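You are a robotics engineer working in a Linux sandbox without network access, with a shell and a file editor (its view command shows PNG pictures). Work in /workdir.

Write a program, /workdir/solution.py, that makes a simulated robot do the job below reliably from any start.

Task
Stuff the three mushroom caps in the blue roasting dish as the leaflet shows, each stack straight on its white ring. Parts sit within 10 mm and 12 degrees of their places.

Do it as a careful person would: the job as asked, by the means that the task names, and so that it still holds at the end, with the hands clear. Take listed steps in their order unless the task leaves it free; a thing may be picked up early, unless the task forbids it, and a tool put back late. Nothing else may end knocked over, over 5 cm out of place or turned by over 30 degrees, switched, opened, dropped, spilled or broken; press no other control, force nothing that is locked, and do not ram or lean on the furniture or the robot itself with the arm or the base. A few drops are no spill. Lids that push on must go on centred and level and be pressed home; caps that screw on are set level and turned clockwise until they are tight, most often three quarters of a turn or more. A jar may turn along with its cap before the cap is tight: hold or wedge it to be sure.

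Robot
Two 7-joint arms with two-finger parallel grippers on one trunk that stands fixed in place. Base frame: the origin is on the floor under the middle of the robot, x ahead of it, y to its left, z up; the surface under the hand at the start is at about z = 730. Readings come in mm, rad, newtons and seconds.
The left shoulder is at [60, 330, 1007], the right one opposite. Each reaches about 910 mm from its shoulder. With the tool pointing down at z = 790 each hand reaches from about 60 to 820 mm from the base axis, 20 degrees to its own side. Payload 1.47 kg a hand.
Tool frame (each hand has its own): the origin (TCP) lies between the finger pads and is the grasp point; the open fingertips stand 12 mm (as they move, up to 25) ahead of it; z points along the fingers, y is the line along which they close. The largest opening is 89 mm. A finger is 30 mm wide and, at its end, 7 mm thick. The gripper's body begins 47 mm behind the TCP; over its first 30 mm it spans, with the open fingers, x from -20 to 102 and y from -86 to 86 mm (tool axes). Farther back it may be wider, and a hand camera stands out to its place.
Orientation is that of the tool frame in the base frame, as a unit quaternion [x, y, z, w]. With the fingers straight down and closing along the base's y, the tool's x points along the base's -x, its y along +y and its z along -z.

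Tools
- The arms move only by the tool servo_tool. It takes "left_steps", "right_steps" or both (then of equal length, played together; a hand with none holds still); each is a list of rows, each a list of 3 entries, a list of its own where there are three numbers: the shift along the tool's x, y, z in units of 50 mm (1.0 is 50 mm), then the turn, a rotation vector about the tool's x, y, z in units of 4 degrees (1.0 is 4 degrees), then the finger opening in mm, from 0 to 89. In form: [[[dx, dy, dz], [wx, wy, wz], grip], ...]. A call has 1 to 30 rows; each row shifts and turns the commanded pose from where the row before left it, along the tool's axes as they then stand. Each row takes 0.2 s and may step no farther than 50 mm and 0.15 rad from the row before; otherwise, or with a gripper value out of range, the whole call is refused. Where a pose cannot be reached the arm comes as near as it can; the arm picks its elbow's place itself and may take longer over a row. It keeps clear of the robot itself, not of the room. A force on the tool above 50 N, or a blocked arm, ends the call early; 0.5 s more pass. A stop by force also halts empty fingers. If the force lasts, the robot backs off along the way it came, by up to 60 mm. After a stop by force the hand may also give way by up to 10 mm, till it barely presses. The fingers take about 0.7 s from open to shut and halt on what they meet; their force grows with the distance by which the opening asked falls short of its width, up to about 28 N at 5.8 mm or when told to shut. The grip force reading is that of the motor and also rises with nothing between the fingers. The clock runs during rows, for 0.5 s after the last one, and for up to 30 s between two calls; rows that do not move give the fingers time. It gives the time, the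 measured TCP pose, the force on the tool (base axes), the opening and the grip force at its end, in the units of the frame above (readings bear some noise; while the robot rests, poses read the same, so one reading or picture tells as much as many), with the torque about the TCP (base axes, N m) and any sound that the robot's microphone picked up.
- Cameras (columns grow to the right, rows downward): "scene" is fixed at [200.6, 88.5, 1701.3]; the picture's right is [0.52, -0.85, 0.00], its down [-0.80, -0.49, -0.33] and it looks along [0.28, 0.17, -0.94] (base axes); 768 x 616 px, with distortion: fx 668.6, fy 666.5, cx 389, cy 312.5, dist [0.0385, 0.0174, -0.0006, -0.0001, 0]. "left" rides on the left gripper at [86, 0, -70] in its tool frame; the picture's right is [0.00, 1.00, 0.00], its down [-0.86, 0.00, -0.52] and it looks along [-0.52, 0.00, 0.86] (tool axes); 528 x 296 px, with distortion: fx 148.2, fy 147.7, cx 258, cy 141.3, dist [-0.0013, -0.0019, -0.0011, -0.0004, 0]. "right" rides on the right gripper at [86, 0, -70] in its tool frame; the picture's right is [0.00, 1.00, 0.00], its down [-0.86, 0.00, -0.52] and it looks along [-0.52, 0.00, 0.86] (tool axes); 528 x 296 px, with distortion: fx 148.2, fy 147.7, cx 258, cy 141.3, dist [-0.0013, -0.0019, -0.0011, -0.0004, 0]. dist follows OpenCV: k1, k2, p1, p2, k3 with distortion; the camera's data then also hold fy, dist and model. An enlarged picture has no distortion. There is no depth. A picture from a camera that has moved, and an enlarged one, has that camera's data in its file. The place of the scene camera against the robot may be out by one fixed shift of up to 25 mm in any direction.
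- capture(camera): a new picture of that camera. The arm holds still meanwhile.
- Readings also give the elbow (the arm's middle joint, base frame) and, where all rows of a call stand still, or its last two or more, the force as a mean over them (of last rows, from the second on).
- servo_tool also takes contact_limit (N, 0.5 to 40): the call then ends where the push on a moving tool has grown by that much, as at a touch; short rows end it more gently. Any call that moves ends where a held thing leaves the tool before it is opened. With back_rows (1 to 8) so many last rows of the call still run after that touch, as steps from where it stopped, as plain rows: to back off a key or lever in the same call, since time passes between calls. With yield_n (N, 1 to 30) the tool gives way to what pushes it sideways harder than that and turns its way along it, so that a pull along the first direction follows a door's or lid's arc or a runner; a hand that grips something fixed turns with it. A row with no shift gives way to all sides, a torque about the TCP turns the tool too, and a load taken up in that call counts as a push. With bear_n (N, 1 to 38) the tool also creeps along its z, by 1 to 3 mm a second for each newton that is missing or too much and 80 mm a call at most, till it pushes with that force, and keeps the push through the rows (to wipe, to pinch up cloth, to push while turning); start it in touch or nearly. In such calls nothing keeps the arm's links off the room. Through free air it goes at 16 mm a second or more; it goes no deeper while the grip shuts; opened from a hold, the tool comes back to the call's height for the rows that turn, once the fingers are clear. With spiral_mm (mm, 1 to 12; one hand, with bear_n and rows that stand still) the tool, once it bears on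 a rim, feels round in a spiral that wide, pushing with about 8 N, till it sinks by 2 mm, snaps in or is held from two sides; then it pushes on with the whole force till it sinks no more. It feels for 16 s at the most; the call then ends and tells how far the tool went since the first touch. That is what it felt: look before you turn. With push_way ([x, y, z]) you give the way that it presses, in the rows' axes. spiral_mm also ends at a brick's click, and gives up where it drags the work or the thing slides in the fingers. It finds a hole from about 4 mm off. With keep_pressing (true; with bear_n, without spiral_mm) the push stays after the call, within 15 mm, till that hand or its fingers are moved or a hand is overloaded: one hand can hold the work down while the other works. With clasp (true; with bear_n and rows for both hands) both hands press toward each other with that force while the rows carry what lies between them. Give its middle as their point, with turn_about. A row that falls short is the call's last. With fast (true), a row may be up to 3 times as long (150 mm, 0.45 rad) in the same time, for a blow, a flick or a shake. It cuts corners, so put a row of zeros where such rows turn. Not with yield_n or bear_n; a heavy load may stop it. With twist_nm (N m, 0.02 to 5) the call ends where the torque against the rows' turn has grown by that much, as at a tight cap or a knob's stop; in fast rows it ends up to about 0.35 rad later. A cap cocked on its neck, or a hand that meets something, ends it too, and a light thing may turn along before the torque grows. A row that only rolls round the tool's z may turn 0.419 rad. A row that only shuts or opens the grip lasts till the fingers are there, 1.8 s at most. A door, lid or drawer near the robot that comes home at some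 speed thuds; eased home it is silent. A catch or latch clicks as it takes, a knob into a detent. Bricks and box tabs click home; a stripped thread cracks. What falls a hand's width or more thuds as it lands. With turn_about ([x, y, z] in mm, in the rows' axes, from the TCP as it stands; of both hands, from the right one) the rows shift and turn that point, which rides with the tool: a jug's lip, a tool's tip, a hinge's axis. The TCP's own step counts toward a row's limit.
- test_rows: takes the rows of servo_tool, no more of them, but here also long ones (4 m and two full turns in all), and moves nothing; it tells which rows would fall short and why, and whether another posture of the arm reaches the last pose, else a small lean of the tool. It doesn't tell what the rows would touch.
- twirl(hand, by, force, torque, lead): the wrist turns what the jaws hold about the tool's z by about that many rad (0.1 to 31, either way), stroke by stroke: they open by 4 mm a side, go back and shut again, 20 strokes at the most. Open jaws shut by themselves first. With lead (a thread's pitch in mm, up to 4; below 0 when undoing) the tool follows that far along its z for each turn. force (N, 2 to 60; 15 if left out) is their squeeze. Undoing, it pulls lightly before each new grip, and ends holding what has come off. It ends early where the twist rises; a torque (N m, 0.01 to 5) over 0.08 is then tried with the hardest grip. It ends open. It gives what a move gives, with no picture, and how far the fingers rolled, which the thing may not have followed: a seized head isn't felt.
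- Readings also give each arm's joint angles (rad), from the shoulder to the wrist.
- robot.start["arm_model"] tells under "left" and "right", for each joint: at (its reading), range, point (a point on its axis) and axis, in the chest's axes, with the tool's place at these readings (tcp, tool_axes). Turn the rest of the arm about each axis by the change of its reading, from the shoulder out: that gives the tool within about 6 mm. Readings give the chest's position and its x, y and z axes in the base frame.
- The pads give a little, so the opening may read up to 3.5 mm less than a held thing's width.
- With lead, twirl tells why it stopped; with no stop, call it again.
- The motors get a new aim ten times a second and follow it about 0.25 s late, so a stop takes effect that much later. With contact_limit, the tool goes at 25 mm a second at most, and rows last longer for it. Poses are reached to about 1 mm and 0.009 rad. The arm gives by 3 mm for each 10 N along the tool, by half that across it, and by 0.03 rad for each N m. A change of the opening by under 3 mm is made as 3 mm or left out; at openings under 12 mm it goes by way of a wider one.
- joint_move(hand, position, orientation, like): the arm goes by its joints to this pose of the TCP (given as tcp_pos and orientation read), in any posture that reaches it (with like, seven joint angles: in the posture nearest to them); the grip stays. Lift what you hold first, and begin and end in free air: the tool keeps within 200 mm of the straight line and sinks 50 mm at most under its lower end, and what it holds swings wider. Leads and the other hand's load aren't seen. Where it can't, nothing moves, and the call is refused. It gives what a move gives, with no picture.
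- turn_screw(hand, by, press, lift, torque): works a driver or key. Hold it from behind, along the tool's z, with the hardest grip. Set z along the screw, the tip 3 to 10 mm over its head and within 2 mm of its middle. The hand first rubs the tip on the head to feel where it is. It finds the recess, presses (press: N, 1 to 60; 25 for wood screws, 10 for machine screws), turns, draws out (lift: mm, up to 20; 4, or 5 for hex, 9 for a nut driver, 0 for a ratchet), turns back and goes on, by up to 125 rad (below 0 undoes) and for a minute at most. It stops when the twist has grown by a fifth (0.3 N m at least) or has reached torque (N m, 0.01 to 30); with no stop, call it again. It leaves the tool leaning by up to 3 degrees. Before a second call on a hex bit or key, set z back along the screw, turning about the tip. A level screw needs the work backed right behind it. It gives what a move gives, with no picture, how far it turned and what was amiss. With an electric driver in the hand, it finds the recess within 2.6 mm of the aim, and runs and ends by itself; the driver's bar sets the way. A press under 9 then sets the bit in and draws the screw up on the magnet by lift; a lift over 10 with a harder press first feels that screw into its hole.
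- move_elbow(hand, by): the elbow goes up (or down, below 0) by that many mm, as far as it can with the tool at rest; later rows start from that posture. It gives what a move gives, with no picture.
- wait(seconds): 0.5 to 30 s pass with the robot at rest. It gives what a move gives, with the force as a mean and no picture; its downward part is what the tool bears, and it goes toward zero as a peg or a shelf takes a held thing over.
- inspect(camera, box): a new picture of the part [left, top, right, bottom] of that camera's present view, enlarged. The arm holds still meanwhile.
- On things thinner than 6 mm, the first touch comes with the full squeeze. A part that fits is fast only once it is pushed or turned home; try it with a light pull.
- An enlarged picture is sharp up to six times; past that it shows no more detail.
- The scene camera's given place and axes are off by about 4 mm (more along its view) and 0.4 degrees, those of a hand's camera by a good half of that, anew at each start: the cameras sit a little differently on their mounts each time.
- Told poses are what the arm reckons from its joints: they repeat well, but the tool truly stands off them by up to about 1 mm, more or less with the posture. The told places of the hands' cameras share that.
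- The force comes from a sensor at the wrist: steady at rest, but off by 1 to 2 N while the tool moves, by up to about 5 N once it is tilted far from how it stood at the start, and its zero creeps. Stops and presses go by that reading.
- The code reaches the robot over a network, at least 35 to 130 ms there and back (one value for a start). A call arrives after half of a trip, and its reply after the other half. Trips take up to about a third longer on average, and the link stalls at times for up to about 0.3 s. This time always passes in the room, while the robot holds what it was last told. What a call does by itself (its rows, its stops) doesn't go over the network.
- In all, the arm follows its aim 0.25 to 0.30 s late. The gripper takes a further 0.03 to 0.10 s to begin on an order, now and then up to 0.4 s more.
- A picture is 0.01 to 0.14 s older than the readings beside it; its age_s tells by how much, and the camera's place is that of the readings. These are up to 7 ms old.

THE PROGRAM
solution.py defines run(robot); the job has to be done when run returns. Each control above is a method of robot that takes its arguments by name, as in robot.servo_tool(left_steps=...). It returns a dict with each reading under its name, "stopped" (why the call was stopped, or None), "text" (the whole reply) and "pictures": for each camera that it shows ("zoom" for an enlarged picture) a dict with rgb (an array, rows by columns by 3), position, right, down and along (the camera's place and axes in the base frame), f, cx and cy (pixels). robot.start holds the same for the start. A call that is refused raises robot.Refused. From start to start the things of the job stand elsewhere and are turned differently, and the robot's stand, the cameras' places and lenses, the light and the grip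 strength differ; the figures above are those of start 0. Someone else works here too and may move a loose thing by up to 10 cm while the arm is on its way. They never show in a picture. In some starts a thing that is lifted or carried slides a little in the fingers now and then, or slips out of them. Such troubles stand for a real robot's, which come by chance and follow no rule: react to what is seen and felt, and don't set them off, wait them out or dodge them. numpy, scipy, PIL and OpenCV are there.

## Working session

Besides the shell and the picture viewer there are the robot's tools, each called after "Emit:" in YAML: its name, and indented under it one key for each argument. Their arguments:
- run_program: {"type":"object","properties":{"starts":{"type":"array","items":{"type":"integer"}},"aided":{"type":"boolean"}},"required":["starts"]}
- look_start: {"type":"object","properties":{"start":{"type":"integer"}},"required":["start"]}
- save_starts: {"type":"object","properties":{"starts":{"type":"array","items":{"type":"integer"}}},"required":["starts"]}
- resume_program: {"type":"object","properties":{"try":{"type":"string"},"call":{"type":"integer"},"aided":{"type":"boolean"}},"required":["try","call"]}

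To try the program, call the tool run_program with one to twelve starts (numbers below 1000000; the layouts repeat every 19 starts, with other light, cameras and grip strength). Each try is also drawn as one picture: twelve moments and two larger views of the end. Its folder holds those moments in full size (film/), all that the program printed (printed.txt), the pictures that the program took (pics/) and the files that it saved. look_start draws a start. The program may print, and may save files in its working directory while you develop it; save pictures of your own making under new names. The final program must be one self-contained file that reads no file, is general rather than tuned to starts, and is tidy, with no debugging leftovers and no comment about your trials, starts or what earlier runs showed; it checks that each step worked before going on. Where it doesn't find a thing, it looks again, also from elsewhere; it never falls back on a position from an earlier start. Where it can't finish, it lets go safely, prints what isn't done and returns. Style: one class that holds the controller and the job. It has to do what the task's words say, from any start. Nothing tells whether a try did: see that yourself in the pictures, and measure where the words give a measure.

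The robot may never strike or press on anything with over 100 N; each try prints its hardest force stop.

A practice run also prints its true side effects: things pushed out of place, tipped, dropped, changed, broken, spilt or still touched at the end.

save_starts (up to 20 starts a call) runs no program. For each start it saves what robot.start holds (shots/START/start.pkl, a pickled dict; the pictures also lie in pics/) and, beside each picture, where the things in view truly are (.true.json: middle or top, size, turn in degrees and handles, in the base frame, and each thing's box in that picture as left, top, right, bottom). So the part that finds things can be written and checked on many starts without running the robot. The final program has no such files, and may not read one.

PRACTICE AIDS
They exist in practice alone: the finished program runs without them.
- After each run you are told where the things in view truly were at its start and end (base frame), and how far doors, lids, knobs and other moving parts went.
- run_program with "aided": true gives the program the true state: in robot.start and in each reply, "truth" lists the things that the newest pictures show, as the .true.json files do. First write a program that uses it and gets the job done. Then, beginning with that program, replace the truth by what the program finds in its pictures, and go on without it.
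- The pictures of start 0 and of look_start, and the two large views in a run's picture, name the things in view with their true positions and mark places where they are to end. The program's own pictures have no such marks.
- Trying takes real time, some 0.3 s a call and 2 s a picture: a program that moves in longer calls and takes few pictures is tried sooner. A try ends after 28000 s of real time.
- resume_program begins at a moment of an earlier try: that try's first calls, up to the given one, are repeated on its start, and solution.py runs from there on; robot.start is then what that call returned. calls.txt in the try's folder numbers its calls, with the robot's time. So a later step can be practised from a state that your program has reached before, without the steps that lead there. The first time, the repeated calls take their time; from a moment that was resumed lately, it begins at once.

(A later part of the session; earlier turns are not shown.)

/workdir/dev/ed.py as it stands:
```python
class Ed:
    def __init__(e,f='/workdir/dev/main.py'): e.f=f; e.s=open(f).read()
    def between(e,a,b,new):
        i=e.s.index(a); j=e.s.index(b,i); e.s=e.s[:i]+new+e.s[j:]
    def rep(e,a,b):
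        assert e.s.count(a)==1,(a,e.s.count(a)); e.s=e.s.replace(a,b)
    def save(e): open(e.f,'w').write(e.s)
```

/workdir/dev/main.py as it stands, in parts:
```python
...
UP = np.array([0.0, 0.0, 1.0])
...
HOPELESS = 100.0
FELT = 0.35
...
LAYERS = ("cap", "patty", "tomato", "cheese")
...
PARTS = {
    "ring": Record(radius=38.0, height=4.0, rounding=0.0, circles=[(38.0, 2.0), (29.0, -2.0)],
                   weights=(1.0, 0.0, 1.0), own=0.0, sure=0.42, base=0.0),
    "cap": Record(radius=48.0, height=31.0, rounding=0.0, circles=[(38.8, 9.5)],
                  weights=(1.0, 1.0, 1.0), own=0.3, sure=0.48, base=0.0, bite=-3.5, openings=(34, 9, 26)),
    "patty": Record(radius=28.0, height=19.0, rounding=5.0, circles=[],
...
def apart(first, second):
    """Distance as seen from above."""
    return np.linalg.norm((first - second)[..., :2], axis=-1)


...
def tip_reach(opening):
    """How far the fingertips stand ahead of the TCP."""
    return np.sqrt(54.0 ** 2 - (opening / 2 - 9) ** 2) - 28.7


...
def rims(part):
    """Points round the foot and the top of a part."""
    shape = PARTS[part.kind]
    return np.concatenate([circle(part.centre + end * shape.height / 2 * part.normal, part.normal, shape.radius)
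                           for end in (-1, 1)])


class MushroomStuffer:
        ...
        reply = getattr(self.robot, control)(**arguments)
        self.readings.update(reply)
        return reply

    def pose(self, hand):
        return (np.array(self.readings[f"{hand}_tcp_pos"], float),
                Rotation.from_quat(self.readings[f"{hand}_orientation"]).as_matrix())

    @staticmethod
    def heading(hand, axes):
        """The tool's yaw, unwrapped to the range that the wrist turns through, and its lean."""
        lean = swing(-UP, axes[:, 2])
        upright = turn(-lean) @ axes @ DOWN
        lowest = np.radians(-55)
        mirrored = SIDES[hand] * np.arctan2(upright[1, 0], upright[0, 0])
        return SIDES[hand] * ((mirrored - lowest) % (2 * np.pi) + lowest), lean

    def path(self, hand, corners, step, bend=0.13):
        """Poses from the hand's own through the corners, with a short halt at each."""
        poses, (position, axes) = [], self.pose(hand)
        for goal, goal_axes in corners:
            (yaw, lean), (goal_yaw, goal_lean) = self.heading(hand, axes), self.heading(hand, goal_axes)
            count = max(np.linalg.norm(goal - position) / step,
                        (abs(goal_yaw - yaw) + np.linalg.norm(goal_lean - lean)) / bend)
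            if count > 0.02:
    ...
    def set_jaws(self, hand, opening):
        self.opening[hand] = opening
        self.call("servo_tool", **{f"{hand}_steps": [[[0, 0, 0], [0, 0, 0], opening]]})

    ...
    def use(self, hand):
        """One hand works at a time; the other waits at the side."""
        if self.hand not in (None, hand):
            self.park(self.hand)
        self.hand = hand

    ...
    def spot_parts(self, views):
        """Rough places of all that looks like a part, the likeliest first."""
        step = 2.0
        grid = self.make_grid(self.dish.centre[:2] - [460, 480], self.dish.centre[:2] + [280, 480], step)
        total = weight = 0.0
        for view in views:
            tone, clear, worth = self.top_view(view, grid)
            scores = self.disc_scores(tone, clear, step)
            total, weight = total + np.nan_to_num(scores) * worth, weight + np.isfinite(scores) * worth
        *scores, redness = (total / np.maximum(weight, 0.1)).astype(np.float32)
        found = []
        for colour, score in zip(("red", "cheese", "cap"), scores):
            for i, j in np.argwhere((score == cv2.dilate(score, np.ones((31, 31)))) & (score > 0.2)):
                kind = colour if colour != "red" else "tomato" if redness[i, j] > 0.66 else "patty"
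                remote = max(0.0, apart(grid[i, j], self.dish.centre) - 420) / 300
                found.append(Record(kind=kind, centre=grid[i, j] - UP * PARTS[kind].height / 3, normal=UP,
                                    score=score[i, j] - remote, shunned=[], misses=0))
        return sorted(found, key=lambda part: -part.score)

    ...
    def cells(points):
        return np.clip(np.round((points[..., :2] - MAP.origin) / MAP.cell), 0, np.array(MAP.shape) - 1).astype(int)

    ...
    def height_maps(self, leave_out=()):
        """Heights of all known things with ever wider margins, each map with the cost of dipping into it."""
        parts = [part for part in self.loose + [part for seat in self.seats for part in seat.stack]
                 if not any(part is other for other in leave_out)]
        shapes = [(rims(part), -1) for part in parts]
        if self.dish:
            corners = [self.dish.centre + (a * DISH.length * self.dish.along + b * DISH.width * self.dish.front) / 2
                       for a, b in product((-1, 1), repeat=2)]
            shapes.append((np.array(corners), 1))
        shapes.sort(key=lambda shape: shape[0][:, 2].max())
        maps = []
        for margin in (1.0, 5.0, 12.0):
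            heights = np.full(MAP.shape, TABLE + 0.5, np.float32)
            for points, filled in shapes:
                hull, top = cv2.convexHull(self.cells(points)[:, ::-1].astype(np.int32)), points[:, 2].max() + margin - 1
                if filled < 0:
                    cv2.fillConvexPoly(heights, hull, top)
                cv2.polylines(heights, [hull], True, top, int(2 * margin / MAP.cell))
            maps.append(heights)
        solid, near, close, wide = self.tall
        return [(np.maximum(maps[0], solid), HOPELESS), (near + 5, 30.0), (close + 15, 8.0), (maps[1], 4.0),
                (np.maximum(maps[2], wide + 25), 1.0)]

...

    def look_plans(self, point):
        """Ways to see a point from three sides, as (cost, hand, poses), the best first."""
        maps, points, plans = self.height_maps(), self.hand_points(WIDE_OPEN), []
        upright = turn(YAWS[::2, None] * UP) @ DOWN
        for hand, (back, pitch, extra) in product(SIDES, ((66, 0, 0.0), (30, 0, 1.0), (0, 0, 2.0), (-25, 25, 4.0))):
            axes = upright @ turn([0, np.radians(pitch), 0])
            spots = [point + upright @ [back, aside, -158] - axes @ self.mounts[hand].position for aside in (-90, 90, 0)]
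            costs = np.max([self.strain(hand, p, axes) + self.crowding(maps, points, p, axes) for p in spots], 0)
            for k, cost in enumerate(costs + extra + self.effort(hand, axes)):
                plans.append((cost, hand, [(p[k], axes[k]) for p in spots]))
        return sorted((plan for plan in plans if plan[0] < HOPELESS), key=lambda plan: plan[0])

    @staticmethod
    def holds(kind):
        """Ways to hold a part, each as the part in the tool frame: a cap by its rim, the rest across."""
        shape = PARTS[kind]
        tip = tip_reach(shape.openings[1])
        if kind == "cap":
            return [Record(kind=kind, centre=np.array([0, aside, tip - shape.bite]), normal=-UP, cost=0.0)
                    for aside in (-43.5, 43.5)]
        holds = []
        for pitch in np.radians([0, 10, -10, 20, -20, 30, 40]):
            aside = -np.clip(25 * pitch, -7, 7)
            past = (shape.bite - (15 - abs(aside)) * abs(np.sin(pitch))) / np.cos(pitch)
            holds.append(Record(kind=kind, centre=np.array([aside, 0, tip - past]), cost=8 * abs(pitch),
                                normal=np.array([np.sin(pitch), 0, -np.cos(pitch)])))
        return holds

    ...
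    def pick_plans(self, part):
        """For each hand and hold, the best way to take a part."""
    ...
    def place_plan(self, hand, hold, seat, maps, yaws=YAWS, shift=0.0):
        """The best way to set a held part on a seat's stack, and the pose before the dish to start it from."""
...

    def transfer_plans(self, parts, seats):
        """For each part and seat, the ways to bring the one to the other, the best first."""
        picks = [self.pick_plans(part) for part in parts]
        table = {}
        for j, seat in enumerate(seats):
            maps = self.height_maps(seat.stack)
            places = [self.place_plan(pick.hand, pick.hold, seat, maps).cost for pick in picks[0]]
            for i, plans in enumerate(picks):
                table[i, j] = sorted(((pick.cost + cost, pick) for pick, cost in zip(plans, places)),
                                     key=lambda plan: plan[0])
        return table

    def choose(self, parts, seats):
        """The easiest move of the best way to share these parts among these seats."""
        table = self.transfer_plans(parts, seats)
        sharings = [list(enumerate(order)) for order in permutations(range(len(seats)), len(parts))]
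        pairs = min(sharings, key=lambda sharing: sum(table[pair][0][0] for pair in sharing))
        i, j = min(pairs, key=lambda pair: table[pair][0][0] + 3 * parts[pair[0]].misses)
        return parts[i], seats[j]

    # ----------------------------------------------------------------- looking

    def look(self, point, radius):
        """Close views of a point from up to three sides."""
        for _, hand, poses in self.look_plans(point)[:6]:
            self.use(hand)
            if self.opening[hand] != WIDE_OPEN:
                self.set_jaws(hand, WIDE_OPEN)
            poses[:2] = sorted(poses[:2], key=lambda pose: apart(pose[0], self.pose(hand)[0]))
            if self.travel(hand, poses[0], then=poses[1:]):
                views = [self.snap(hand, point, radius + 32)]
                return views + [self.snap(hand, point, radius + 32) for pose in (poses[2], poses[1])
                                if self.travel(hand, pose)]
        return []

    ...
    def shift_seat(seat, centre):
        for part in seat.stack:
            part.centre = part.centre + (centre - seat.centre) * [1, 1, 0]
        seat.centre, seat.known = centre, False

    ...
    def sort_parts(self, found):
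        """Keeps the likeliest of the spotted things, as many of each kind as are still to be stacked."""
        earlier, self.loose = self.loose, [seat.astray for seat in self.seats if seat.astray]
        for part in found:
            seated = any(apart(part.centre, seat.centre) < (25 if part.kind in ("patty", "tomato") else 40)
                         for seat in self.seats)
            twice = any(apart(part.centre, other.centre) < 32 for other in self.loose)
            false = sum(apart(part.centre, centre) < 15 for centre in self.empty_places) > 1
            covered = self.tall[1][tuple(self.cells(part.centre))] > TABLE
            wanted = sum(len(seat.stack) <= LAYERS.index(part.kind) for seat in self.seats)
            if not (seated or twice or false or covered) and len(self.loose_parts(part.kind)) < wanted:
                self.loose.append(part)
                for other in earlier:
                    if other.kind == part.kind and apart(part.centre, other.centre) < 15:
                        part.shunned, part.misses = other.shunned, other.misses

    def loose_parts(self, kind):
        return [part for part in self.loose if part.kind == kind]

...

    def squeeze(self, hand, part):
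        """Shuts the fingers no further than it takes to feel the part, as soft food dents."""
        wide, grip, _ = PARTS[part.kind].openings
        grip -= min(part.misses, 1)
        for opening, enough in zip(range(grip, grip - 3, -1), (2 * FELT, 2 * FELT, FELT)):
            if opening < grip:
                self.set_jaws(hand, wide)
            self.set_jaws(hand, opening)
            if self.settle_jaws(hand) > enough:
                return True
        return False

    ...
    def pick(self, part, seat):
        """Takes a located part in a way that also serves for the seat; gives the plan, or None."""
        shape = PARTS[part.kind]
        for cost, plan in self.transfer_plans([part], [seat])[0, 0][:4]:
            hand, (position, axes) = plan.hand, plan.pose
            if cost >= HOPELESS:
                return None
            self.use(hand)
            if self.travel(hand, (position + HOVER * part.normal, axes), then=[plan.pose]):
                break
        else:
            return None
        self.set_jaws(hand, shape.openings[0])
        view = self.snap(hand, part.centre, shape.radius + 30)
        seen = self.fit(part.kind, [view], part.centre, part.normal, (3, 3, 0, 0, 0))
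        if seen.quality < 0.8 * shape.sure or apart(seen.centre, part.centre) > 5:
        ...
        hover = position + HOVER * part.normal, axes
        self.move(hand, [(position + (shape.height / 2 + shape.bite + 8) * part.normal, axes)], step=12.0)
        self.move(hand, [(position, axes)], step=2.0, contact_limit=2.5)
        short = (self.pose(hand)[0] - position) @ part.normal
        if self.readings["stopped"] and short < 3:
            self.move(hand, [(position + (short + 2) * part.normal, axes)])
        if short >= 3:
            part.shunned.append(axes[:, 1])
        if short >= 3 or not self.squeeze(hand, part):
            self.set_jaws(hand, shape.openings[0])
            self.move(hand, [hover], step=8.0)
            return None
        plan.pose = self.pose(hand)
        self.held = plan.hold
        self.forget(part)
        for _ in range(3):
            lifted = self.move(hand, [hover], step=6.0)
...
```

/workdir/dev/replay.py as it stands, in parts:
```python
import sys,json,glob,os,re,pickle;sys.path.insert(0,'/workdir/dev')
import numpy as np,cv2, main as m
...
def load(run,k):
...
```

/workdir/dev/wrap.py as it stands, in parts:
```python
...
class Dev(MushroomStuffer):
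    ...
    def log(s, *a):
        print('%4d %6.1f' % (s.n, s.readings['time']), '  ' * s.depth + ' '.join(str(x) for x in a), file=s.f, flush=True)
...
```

```bash
cd /workdir; cp dev/main.py dev/main_021.py; cat > /tmp/e.py <<'EOF'
import sys;sys.path.insert(0,'/workdir/dev')
from ed import Ed
e=Ed()
# grip per hold
e.rep("""        tip = tip_reach(shape.openings[1])
        if kind == "cap":
            return [Record(kind=kind, centre=np.array([0, aside, tip - shape.bite]), normal=-UP, cost=0.0)
                    for aside in (-43.5, 43.5)]
""","""        grip = shape.openings[1]
        tip = tip_reach(grip)
        if kind == "cap":
            return [Record(kind=kind, centre=np.array([0, aside, tip - shape.bite]), normal=-UP, cost=0.0, grip=grip)
                    for aside in (-43.5, 43.5)]
""")
e.rep("""            holds.append(Record(kind=kind, centre=np.array([aside, 0, tip - past]), cost=8 * abs(pitch),
                                normal=np.array([np.sin(pitch), 0, -np.cos(pitch)])))
""","""            # Slanted pads touch less of the heavy patty, so they shut a little further on it.
            holds.append(Record(kind=kind, centre=np.array([aside, 0, tip - past]), cost=8 * abs(pitch),
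                                normal=np.array([np.sin(pitch), 0, -np.cos(pitch)]),
                                grip=grip - 1 if kind == "patty" and pitch else grip))
""")
e.rep("""    def squeeze(self, hand, part):
        \"\"\"Shuts the fingers no further than it takes to feel the part, as soft food dents.\"\"\"
        wide, grip, _ = PARTS[part.kind].openings
        grip -= min(part.misses, 1)
        for opening, enough in zip(range(grip, grip - 3, -1), (2 * FELT, 2 * FELT, FELT)):
            if opening < grip:
                self.set_jaws(hand, wide)
""","""    def squeeze(self, hand, part, hold):
        \"\"\"Shuts the fingers no further than it takes to feel the part, as soft food dents.\"\"\"
        grip = hold.grip - (part.misses > 1)
        for opening, enough in zip(range(grip, grip - 3, -1), (2 * FELT, 2 * FELT, FELT)):
            if opening < grip:
                self.set_jaws(hand, PARTS[part.kind].openings[0])
""")
e.rep("not self.squeeze(hand, part):","not self.squeeze(hand, part, plan.hold):")
# shortlist
e.rep("""    def look_plans(self, point):
        \"\"\"Ways to see a point from three sides, as (cost, hand, poses), the best first.\"\"\"
""","""    @staticmethod
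    def shortlist(plans):
        \"\"\"The few best workable plans of each hand, the best first.\"\"\"
        plans = sorted((plan for plan in plans if plan.cost < HOPELESS), key=lambda plan: plan.cost)
        return [plan for k, plan in enumerate(plans) if sum(other.hand == plan.hand for other in plans[:k]) < 4]

    def look_plans(self, point):
        \"\"\"Ways to see a point from three sides.\"\"\"
""")
e.rep("""            spots = [point + upright @ [back, aside, -158] - axes @ self.mounts[hand].position for aside in (-90, 90, 0)]
""","""            camera = axes @ self.mounts[hand].position
            spots = [point + upright @ [back, aside, -158] - camera for aside in (-90, 90, 0)]
""")
e.rep("""                plans.append((cost, hand, [(p[k], axes[k]) for p in spots]))
        return sorted((plan for plan in plans if plan[0] < HOPELESS), key=lambda plan: plan[0])
""","""                plans.append(Record(cost=cost, hand=hand, poses=[(p[k], axes[k]) for p in spots]))
        return plans
""")
e.rep("""        for _, hand, poses in self.look_plans(point)[:6]:
            self.use(hand)
""","""        for plan in self.shortlist(self.look_plans(point)):
            hand, poses = plan.hand, plan.poses
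            self.use(hand)
""")
e.between("    def transfer_plans(self","    # ----------------------------------------------------------------- looking",'''    def transfer_plans(self, parts, seats):
        """For each part and seat, the ways to take the part, each with the cost of the whole transfer."""
        picks = [self.pick_plans(part) for part in parts]
        table = {}
        for j, seat in enumerate(seats):
            maps = self.height_maps(seat.stack)
            places = [self.place_plan(pick.hand, pick.hold, seat, maps) for pick in picks[0]]
            for i, plans in enumerate(picks):
                table[i, j] = [Record(cost=pick.cost + place.cost, hand=pick.hand, hold=pick.hold, pose=pick.pose)
                               for pick, place in zip(plans, places)]
        return table

    def choose(self, parts, seats):
        """The easiest move of the best way to share these parts among these seats."""
        costs = {pair: min(plan.cost for plan in plans) for pair, plans in self.transfer_plans(parts, seats).items()}
        sharings = [list(enumerate(order)) for order in permutations(range(len(seats)), len(parts))]
        pairs = min(sharings, key=lambda sharing: sum(costs[pair] for pair in sharing))
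        i, j = min(pairs, key=lambda pair: costs[pair] + 3 * parts[pair[0]].misses)
        return parts[i], seats[j]

''')
e.rep("""        for cost, plan in self.transfer_plans([part], [seat])[0, 0][:4]:
            hand, (position, axes) = plan.hand, plan.pose
            if cost >= HOPELESS:
                return None
""","""        for plan in self.shortlist(self.transfer_plans([part], [seat])[0, 0]):
            hand, (position, axes) = plan.hand, plan.pose
""")
# places found empty only lower the score
e.rep("""                remote = max(0.0, apart(grid[i, j], self.dish.centre) - 420) / 300
""","""                doubt = max(0.0, apart(grid[i, j], self.dish.centre) - 420) / 300
                doubt += 0.25 * sum(apart(grid[i, j], centre) < 20 for centre in self.empty_places)
""")
e.rep("score=score[i, j] - remote,","score=score[i, j] - doubt,")
e.rep("""            false = sum(apart(part.centre, centre) < 15 for centre in self.empty_places) > 1
""","")
e.rep("if not (seated or twice or false or covered)","if not (seated or twice or covered)")
e.rep("""                hull, top = cv2.convexHull(self.cells(points)[:, ::-1].astype(np.int32)), points[:, 2].max() + margin - 1
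                if filled < 0:
""","""                hull = cv2.convexHull(self.cells(points)[:, ::-1].astype(np.int32))
                top = points[:, 2].max() + margin - 1
                if filled:
""")
e.rep("shapes = [(rims(part), -1) for part in parts]","shapes = [(rims(part), True) for part in parts]")
e.rep("shapes.append((np.array(corners), 1))","shapes.append((np.array(corners), False))")
e.save()
EOF
python3 /tmp/e.py; awk 'length>120{print FILENAME": "FNR": "length}' dev/main.py
cat > dev/inject.py <<'EOF'


class Faulty(Dev):
    def __init__(s, robot):
        super().__init__(robot)
        s.rng = np.random.default_rng(int(abs(robot.start['left_tcp_pos'][0] * 10) + robot.start['pictures']['scene']['rgb'].sum()) % 100000)
        s.count = {}
        s.off = {k: s.rng.integers(1, 4) for k in ('cap', 'tomato', 'cheese')}
        s.shake = (LAYERS[s.rng.integers(4)], s.rng.integers(1, 4))
        s.log('FAULTS', s.off, s.shake)
    def deliver(s, plan, part, seat):
        n = s.count[part.kind] = s.count.get(part.kind, 0) + 1
        s.bias = np.zeros(3)
        if s.off.get(part.kind) == n:
            a = s.rng.uniform(0, 7); s.bias = np.r_[np.cos(a), np.sin(a), 0] * s.rng.uniform(9, 15); s.log('FAULT off', s.bias)
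        return super().deliver(plan, part, seat)
    def pick(s, part, seat):
        r = super().pick(part, seat)
        if r and s.shake == (part.kind, s.count.get(part.kind, 0) + 1):
            a = s.rng.uniform(0, 7); d = np.r_[np.cos(a), np.sin(a), 0] * s.rng.uniform(15, 45); s.log('FAULT dish', d)
            s.dish.centre = s.dish.centre + d
            for seat in s.seats:
                s.shift_seat(seat, seat.centre + d); seat.known = True
        return r
    def seat_shift(s, hand, target):
        r = super().seat_shift(hand, target)
        return r if r is None else r + s.bias
Dev = Faulty
EOF
cat dev/main.py dev/wrap.py dev/inject.py > solution.py; python3 -c "import ast;ast.parse(open('solution.py').read())"
cat > /tmp/a.py <<'EOF'
import sys;sys.path.insert(0,'/workdir/dev')
from replay import *
j,v,c,F=load('021_start146',0)
p,s=j.choose(j.loose_parts('patty'),j.seats); print(p.centre,[(q.hand,round(q.cost,1),q.hold.grip) for q in j.shortlist(j.transfer_plans([p],[s])[0,0])])
print([(q.hand,round(q.cost,1)) for q in j.shortlist(j.look_plans(p.centre))])
EOF
python3 /tmp/a.py
```

```text
[ 604.  -188.   745.7] [('right', np.float64(1.5), 55), ('right', np.float64(2.7), 54), ('right', np.float64(3.0), 54), ('right', np.float64(4.3), 54), ('left', np.float64(8.6), 54), ('left', np.float64(9.4), 54), ('left', np.float64(10.0), 54), ('left', np.float64(10.8), 54)]
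[('right', np.float64(1.0)), ('right', np.float64(1.0)), ('right', np.float64(1.1)), ('right', np.float64(1.2)), ('left', np.float64(6.0)), ('left', np.float64(7.5)), ('left', np.float64(8.3)), ('left', np.float64(9.0))]
```

Emit:
run_program:
  starts: [152,154,157,160,163,165,167,169]
  aided: true

```text
start 152: the program ran to its end; ended at 1090 s after 1004 calls; force stops 0; side effects: none; picture: runs/022_start152/film.png
truly, at the start (base frame, mm): roasting dish middle [638.0, 213.0, 741.0], turned -93.0 degrees; mushroom cap middle [485.0, 366.0, 745.0], turned 91.0 degrees; lamb patty middle [464.0, -48.0, 747.0], turned 89.0 degrees; tomato slice middle [404.0, 467.0, 736.0], turned -14.0 degrees; goat cheese round middle [324.0, 52.0, 746.0], turned -164.0 degrees; mushroom cap middle [479.0, 202.0, 745.0], turned 126.0 degrees; lamb patty middle [547.0, -80.0, 747.0], turned 8.0 degrees; tomato slice middle [326.0, 220.0, 745.0], turned 149.0 degrees; goat cheese round middle [332.0, -21.0, 748.0], turned -52.0 degrees; mushroom cap middle [469.0, 58.0, 745.0], turned -175.0 degrees; lamb patty middle [644.0, -41.0, 747.0], turned -46.0 degrees; tomato slice middle [367.0, 134.0, 746.0], turned 140.0 degrees; goat cheese round middle [399.0, -100.0, 748.0], turned 163.0 degrees; lamb skewer middle [594.0, 487.0, 829.0], turned 90.0 degrees; lamb skewer middle [589.0, 551.0, 829.0], turned -176.0 degrees; lamb skewer middle [658.0, 487.0, 829.0], turned 137.0 degrees
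truly, at the end (base frame, mm): roasting dish middle [638.0, 213.0, 741.0], turned -93.0 degrees; mushroom cap middle [631.0, 108.0, 750.0], turned 11.0 degrees; lamb patty middle [640.0, 212.0, 758.0], turned 150.0 degrees; tomato slice middle [643.0, 322.0, 774.0], turned -54.0 degrees; goat cheese round middle [629.0, 104.0, 788.0], turned -167.0 degrees; mushroom cap middle [645.0, 321.0, 751.0], turned 116.0 degrees; lamb patty middle [627.0, 98.0, 758.0], turned 87.0 degrees; tomato slice middle [629.0, 103.0, 774.0], turned 41.0 degrees; goat cheese round middle [642.0, 320.0, 788.0], turned 88.0 degrees; mushroom cap middle [640.0, 212.0, 750.0], turned -153.0 degrees; lamb patty middle [644.0, 321.0, 759.0], turned 44.0 degrees; tomato slice middle [640.0, 214.0, 774.0], turned 140.0 degrees; goat cheese round middle [639.0, 213.0, 788.0], turned -107.0 degrees; mixing wheel middle [392.0, -375.0, 754.0], turned 90.0 degrees; lamb skewer middle [589.0, 551.0, 829.0], turned -176.0 degrees; lamb skewer middle [591.0, 613.0, 829.0], turned -82.0 degrees

start 154: the program ran to its end; ended at 1147 s after 1052 calls; force stops 0; side effects: none; picture: runs/022_start154/film.png
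truly, at the start (base frame, mm): roasting dish middle [579.0, 31.0, 741.0], turned -88.0 degrees; mushroom cap middle [420.0, 105.0, 745.0], turned 90.0 degrees; lamb patty middle [414.0, -299.0, 745.0], turned 27.0 degrees; tomato slice middle [324.0, 208.0, 736.0], turned 90.0 degrees; goat cheese round middle [317.0, -145.0, 748.0], turned 90.0 degrees; mushroom cap middle [420.0, -17.0, 745.0], turned 140.0 degrees; lamb patty middle [529.0, -281.0, 747.0], turned -142.0 degrees; tomato slice middle [287.0, 120.0, 746.0], turned -73.0 degrees; goat cheese round middle [317.0, -211.0, 748.0], turned 90.0 degrees; mushroom cap middle [420.0, -139.0, 745.0], turned -170.0 degrees; lamb patty middle [705.0, -274.0, 739.0], turned -156.0 degrees; tomato slice middle [317.0, -66.0, 746.0], turned 140.0 degrees; goat cheese round middle [317.0, -277.0, 748.0], turned 90.0 degrees; lamb skewer middle [608.0, 288.0, 829.0], turned 137.0 degrees; lamb skewer middle [544.0, 287.0, 829.0], turned 90.0 degrees; lamb skewer middle [605.0, 349.0, 829.0], turned -129.0 degrees
truly, at the end (base frame, mm): roasting dish middle [579.0, 31.0, 741.0], turned -88.0 degrees; mushroom cap middle [577.0, 139.0, 750.0], turned -175.0 degrees; lamb patty middle [576.0, 29.0, 759.0], turned -63.0 degrees; tomato slice middle [577.0, 136.0, 774.0], turned -130.0 degrees; goat cheese round middle [577.0, 135.0, 788.0], turned -169.0 degrees; mushroom cap middle [583.0, -77.0, 750.0], turned 142.0 degrees; lamb patty middle [578.0, 139.0, 758.0], turned 180.0 degrees; tomato slice middle [578.0, 31.0, 775.0], turned -32.0 degrees; goat cheese round middle [582.0, -76.0, 788.0], turned 40.0 degrees; mushroom cap middle [574.0, 30.0, 751.0], turned -157.0 degrees; lamb patty middle [583.0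, -77.0, 758.0], turned -176.0 degrees; tomato slice middle [584.0, -76.0, 774.0], turned 50.0 degrees; goat cheese round middle [577.0, 30.0, 789.0], turned 70.0 degrees; mixing wheel middle [342.0, -575.0, 754.0], turned 90.0 degrees; spout cap middle [342.0, -490.0, 748.0], turned 90.0 degrees; drying board middle [387.0, -530.0, 739.0], turned -90.0 degrees

start 157: the program ran to its end; ended at 940 s after 829 calls; force stops 0; side effects: none; picture: runs/022_start157/film.png
truly, at the start (base frame, mm): roasting dish middle [533.0, 56.0, 741.0], turned -95.0 degrees; mushroom cap middle [383.0, 203.0, 745.0], turned 79.0 degrees; lamb patty middle [393.0, -198.0, 747.0], turned 88.0 degrees; tomato slice middle [270.0, 182.0, 746.0], turned 30.0 degrees; goat cheese round middle [267.0, -95.0, 748.0], turned 90.0 degrees; mushroom cap middle [371.0, 62.0, 745.0], turned 153.0 degrees; lamb patty middle [476.0, -201.0, 747.0], turned 158.0 degrees; tomato slice middle [224.0, 92.0, 744.0], turned 175.0 degrees; goat cheese round middle [252.0, -160.0, 748.0], turned 8.0 degrees; mushroom cap middle [370.0, -89.0, 745.0], turned -170.0 degrees; lamb patty middle [559.0, -203.0, 747.0], turned -132.0 degrees; tomato slice middle [267.0, -16.0, 746.0], turned 140.0 degrees; goat cheese round middle [267.0, -227.0, 748.0], turned 90.0 degrees; patty board middle [476.0, -201.0, 734.0], turned -92.0 degrees; shaker lid middle [377.0, -432.0, 766.0], turned 90.0 degrees; lamb skewer middle [494.0, 337.0, 829.0], turned 90.0 degrees
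truly, at the end (base frame, mm): roasting dish middle [533.0, 56.0, 741.0], turned -95.0 degrees; mushroom cap middle [544.0, 160.0, 750.0], turned 78.0 degrees; lamb patty middle [393.0, -198.0, 747.0], turned 88.0 degrees; tomato slice middle [270.0, 182.0, 746.0], turned 30.0 degrees; goat cheese round middle [267.0, -95.0, 748.0], turned 90.0 degrees; mushroom cap middle [535.0, 59.0, 751.0], turned -137.0 degrees; lamb patty middle [476.0, -201.0, 747.0], turned 158.0 degrees; tomato slice middle [224.0, 92.0, 744.0], turned 175.0 degrees; goat cheese round middle [252.0, -160.0, 748.0], turned 8.0 degrees; mushroom cap middle [521.0, -37.0, 752.0], turned 154.0 degrees; lamb patty middle [559.0, -203.0, 747.0], turned -132.0 degrees; tomato slice middle [267.0, -16.0, 746.0], turned 140.0 degrees; goat cheese round middle [267.0, -227.0, 748.0], turned 90.0 degrees; mixing wheel middle [292.0, -525.0, 754.0], turned 90.0 degrees; sealing ring middle [377.0, -525.0, 750.0], turned 90.0 degrees; spout cap middle [292.0, -440.0, 748.0], turned 90.0 degrees
Not done: stack 1 lacks its cap, patty, tomato, cheese.
Not done: stack 2 lacks its patty, tomato, cheese.
Not done: stack 3 lacks its patty, tomato, cheese.

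start 160: the program ran to its end; ended at 849 s after 702 calls; force stops 0; side effects: none; picture: runs/022_start160/film.png
truly, at the start (base frame, mm): roasting dish middle [691.0, 110.0, 741.0], turned -96.0 degrees; mushroom cap middle [528.0, 267.0, 745.0], turned 87.0 degrees; lamb patty middle [515.0, -198.0, 747.0], turned 9.0 degrees; tomato slice middle [382.0, 184.0, 746.0], turned -160.0 degrees; goat cheese round middle [417.0, -45.0, 748.0], turned 90.0 degrees; mushroom cap middle [524.0, 127.0, 745.0], turned 140.0 degrees; lamb patty middle [607.0, -211.0, 745.0], turned -22.0 degrees; tomato slice middle [498.0, 414.0, 736.0], turned 132.0 degrees; goat cheese round middle [417.0, -111.0, 748.0], turned 90.0 degrees; mushroom cap middle [520.0, -32.0, 745.0], turned 174.0 degrees; lamb patty middle [738.0, -213.0, 744.0], turned 33.0 degrees; tomato slice middle [417.0, 34.0, 746.0], turned 140.0 degrees; goat cheese round middle [417.0, -177.0, 748.0], turned 90.0 degrees; topping board middle [417.0, 15.0, 735.0], turned -90.0 degrees; patty board middle [632.0, -157.0, 734.0], turned -90.0 degrees; lamb skewer middle [644.0, 387.0, 829.0], turned 90.0 degrees
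truly, at the end (base frame, mm): roasting dish middle [691.0, 110.0, 741.0], turned -96.0 degrees; mushroom cap middle [695.0, 211.0, 752.0], turned 63.0 degrees; lamb patty middle [515.0, -198.0, 747.0], turned 9.0 degrees; tomato slice middle [382.0, 184.0, 746.0], turned -160.0 degrees; goat cheese round middle [417.0, -45.0, 748.0], turned 90.0 degrees; mushroom cap middle [524.0, 127.0, 745.0], turned 140.0 degrees; lamb patty middle [607.0, -211.0, 745.0], turned -22.0 degrees; tomato slice middle [498.0, 414.0, 736.0], turned 132.0 degrees; goat cheese round middle [417.0, -111.0, 748.0], turned 90.0 degrees; mushroom cap middle [520.0, -32.0, 745.0], turned 174.0 degrees; lamb patty middle [738.0, -213.0, 744.0], turned 33.0 degrees; tomato slice middle [417.0, 34.0, 746.0], turned 140.0 degrees; goat cheese round middle [417.0, -177.0, 748.0], turned 90.0 degrees; mixing wheel middle [442.0, -475.0, 754.0], turned 90.0 degrees; spout cap middle [442.0, -390.0, 748.0], turned 90.0 degrees; drying board middle [487.0, -430.0, 739.0], turned -90.0 degrees
Not done: stack 1 lacks its cap, patty, tomato, cheese.
Not done: stack 2 lacks its cap, patty, tomato, cheese.
Not done: stack 3 lacks its cap, patty, tomato, cheese.

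start 163: the program ran to its end; ended at 826 s after 701 calls; force stops 0; side effects: none; picture: runs/022_start163/film.png
truly, at the start (base frame, mm): roasting dish middle [686.0, 57.0, 741.0], turned -87.0 degrees; mushroom cap middle [541.0, 177.0, 745.0], turned 84.0 degrees; lamb patty middle [687.0, -217.0, 747.0], turned -180.0 degrees; tomato slice middle [477.0, 297.0, 736.0], turned 105.0 degrees; goat cheese round middle [381.0, -94.0, 748.0], turned 30.0 degrees; mushroom cap middle [524.0, 35.0, 745.0], turned 136.0 degrees; lamb patty middle [600.0, -193.0, 747.0], turned 160.0 degrees; tomato slice middle [388.0, 80.0, 746.0], turned 14.0 degrees; goat cheese round middle [495.0, -215.0, 746.0], turned 129.0 degrees; mushroom cap middle [520.0, -89.0, 745.0], turned -170.0 degrees; lamb patty middle [826.0, -171.0, 739.0], turned -49.0 degrees; tomato slice middle [417.0, -16.0, 746.0], turned 140.0 degrees; goat cheese round middle [433.0, -266.0, 746.0], turned -7.0 degrees; patty board middle [600.0, -193.0, 734.0], turned -90.0 degrees; shaker lid middle [527.0, -432.0, 766.0], turned 90.0 degrees; topping board middle [417.0, -35.0, 735.0], turned -90.0 degrees
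truly, at the end (base frame, mm): roasting dish middle [686.0, 57.0, 741.0], turned -87.0 degrees; mushroom cap middle [690.0, 173.0, 753.0], turned 177.0 degrees; lamb patty middle [687.0, -217.0, 747.0], turned -180.0 degrees; tomato slice middle [477.0, 297.0, 736.0], turned 105.0 degrees; goat cheese round middle [381.0, -94.0, 748.0], turned 30.0 degrees; mushroom cap middle [524.0, 35.0, 745.0], turned 136.0 degrees; lamb patty middle [600.0, -193.0, 747.0], turned 160.0 degrees; tomato slice middle [388.0, 80.0, 746.0], turned 14.0 degrees; goat cheese round middle [495.0, -215.0, 746.0], turned 129.0 degrees; mushroom cap middle [520.0, -89.0, 745.0], turned -170.0 degrees; lamb patty middle [826.0, -171.0, 739.0], turned -49.0 degrees; tomato slice middle [417.0, -16.0, 746.0], turned 140.0 degrees; goat cheese round middle [433.0, -266.0, 746.0], turned -7.0 degrees; mixing wheel middle [442.0, -525.0, 754.0], turned 90.0 degrees; spout cap middle [442.0, -440.0, 748.0], turned 90.0 degrees; drying board middle [487.0, -480.0, 739.0], turned -90.0 degrees
Not done: stack 1 lacks its cap, patty, tomato, cheese.
Not done: stack 2 lacks its cap, patty, tomato, cheese.
Not done: stack 3 lacks its cap, patty, tomato, cheese.

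start 165: the program ran to its end; ended at 843 s after 777 calls; force stops 0; side effects: none; picture: runs/022_start165/film.png
truly, at the start (base frame, mm): roasting dish middle [634.0, 51.0, 741.0], turned -95.0 degrees; mushroom cap middle [477.0, 194.0, 745.0], turned 83.0 degrees; lamb patty middle [467.0, -193.0, 747.0], turned 90.0 degrees; tomato slice middle [361.0, 195.0, 745.0], turned 58.0 degrees; goat cheese round middle [318.0, -104.0, 744.0], turned 74.0 degrees; mushroom cap middle [470.0, 33.0, 745.0], turned 140.0 degrees; lamb patty middle [607.0, -186.0, 747.0], turned 63.0 degrees; tomato slice middle [344.0, 108.0, 746.0], turned -166.0 degrees; goat cheese round middle [391.0, -214.0, 748.0], turned 20.0 degrees; mushroom cap middle [470.0, -89.0, 745.0], turned -170.0 degrees; lamb patty middle [786.0, -218.0, 739.0], turned -76.0 degrees; tomato slice middle [341.0, 19.0, 746.0], turned 103.0 degrees; goat cheese round middle [319.0, -240.0, 744.0], turned -148.0 degrees; patty board middle [550.0, -193.0, 734.0], turned -90.0 degrees; lamb skewer middle [594.0, 337.0, 829.0], turned 90.0 degrees; topping board middle [367.0, -35.0, 735.0], turned -90.0 degrees
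truly, at the end (base frame, mm): roasting dish middle [634.0, 51.0, 741.0], turned -95.0 degrees; mushroom cap middle [638.0, 60.0, 752.0], turned 139.0 degrees; lamb patty middle [467.0, -193.0, 747.0], turned 90.0 degrees; tomato slice middle [361.0, 195.0, 745.0], turned 58.0 degrees; goat cheese round middle [318.0, -104.0, 744.0], turned 74.0 degrees; mushroom cap middle [469.0, 31.0, 745.0], turned 141.0 degrees; lamb patty middle [607.0, -186.0, 747.0], turned 63.0 degrees; tomato slice middle [344.0, 108.0, 746.0], turned -166.0 degrees; goat cheese round middle [391.0, -214.0, 748.0], turned 20.0 degrees; mushroom cap middle [470.0, -89.0, 745.0], turned -170.0 degrees; lamb patty middle [786.0, -218.0, 739.0], turned -76.0 degrees; tomato slice middle [341.0, 19.0, 746.0], turned 103.0 degrees; goat cheese round middle [319.0, -240.0, 744.0], turned -148.0 degrees; mixing wheel middle [392.0, -525.0, 754.0], turned 90.0 degrees; spout cap middle [392.0, -440.0, 748.0], turned 90.0 degrees; drying board middle [437.0, -480.0, 739.0], turned -90.0 degrees
Not done: stack 1 lacks its cap, patty, tomato, cheese.
Not done: stack 2 lacks its cap, patty, tomato, cheese.
Not done: stack 3 lacks its cap, patty, tomato, cheese.

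start 167: the program ran to its end; ended at 1147 s after 1004 calls; force stops 0; side effects: none; picture: runs/022_start167/film.png
truly, at the start (base frame, mm): roasting dish middle [623.0, 77.0, 741.0], turned -90.0 degrees; mushroom cap middle [477.0, 180.0, 745.0], turned 84.0 degrees; lamb patty middle [437.0, -251.0, 744.0], turned 23.0 degrees; tomato slice middle [337.0, 167.0, 746.0], turned -70.0 degrees; goat cheese round middle [367.0, -95.0, 748.0], turned 90.0 degrees; mushroom cap middle [470.0, 33.0, 745.0], turned 140.0 degrees; lamb patty middle [533.0, -195.0, 747.0], turned -152.0 degrees; tomato slice middle [367.0, 67.0, 746.0], turned 115.0 degrees; goat cheese round middle [348.0, -156.0, 748.0], turned 76.0 degrees; mushroom cap middle [483.0, -85.0, 745.0], turned -176.0 degrees; lamb patty middle [651.0, -216.0, 747.0], turned -71.0 degrees; tomato slice middle [320.0, -27.0, 743.0], turned -29.0 degrees; goat cheese round middle [318.0, -236.0, 744.0], turned -12.0 degrees; lamb skewer middle [594.0, 337.0, 829.0], turned 90.0 degrees; patty board middle [550.0, -193.0, 734.0], turned -90.0 degrees; lamb skewer middle [658.0, 338.0, 829.0], turned 137.0 degrees
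truly, at the end (base frame, mm): roasting dish middle [623.0, 77.0, 741.0], turned -90.0 degrees; mushroom cap middle [622.0, 185.0, 750.0], turned -175.0 degrees; lamb patty middle [617.0, -25.0, 760.0], turned -38.0 degrees; tomato slice middle [622.0, 78.0, 774.0], turned -29.0 degrees; goat cheese round middle [624.0, 185.0, 788.0], turned 151.0 degrees; mushroom cap middle [624.0, 79.0, 750.0], turned 89.0 degrees; lamb patty middle [624.0, 186.0, 758.0], turned -36.0 degrees; tomato slice middle [622.0, -28.0, 775.0], turned 116.0 degrees; goat cheese round middle [623.0, -26.0, 789.0], turned 15.0 degrees; mushroom cap middle [617.0, -23.0, 752.0], turned 124.0 degrees; lamb patty middle [622.0, 80.0, 758.0], turned -62.0 degrees; tomato slice middle [623.0, 185.0, 774.0], turned -48.0 degrees; goat cheese round middle [618.0, 76.0, 788.0], turned 170.0 degrees; mixing wheel middle [392.0, -525.0, 754.0], turned 90.0 degrees; spout cap middle [392.0, -440.0, 748.0], turned 90.0 degrees; drying board middle [437.0, -480.0, 739.0], turned -90.0 degrees

start 169: the program ran to its end; ended at 894 s after 773 calls; force stops 0; side effects: none; picture: runs/022_start169/film.png
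truly, at the start (base frame, mm): roasting dish middle [523.0, 178.0, 741.0], turned -94.0 degrees; mushroom cap middle [370.0, 255.0, 745.0], turned 90.0 degrees; lamb patty middle [337.0, -124.0, 747.0], turned 155.0 degrees; tomato slice middle [304.0, 409.0, 736.0], turned 164.0 degrees; goat cheese round middle [267.0, 5.0, 748.0], turned 90.0 degrees; mushroom cap middle [370.0, 133.0, 745.0], turned 140.0 degrees; lamb patty middle [489.0, -125.0, 747.0], turned 104.0 degrees; tomato slice middle [222.0, 168.0, 744.0], turned 4.0 degrees; goat cheese round middle [267.0, -61.0, 748.0], turned 90.0 degrees; mushroom cap middle [370.0, 11.0, 745.0], turned -170.0 degrees; lamb patty middle [579.0, -105.0, 747.0], turned 151.0 degrees; tomato slice middle [267.0, 84.0, 746.0], turned 140.0 degrees; goat cheese round middle [267.0, -127.0, 748.0], turned 90.0 degrees; lamb skewer middle [494.0, 437.0, 829.0], turned 90.0 degrees; lamb skewer middle [558.0, 437.0, 829.0], turned 137.0 degrees; lamb skewer middle [489.0, 501.0, 829.0], turned -176.0 degrees
truly, at the end (base frame, mm): roasting dish middle [523.0, 178.0, 741.0], turned -94.0 degrees; mushroom cap middle [515.0, 70.0, 750.0], turned 90.0 degrees; lamb patty middle [337.0, -124.0, 747.0], turned 155.0 degrees; tomato slice middle [304.0, 409.0, 736.0], turned 164.0 degrees; goat cheese round middle [267.0, 5.0, 748.0], turned 90.0 degrees; mushroom cap middle [523.0, 175.0, 750.0], turned 152.0 degrees; lamb patty middle [489.0, -125.0, 747.0], turned 104.0 degrees; tomato slice middle [222.0, 168.0, 744.0], turned 4.0 degrees; goat cheese round middle [267.0, -61.0, 748.0], turned 90.0 degrees; mushroom cap middle [520.0, 289.0, 752.0], turned -162.0 degrees; lamb patty middle [579.0, -105.0,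 747.0], turned 151.0 degrees; tomato slice middle [267.0, 84.0, 746.0], turned 140.0 degrees; goat cheese round middle [267.0, -127.0, 748.0], turned 90.0 degrees; lamb skewer middle [491.0, 563.0, 829.0], turned -82.0 degrees; mixing wheel middle [292.0, -425.0, 754.0], turned 90.0 degrees; lamb skewer middle [489.0, 501.0, 829.0], turned -176.0 degrees
Not done: stack 1 lacks its patty, tomato, cheese.
Not done: stack 2 lacks its patty, tomato, cheese.
Not done: stack 3 lacks its cap, patty, tomato, cheese.
```

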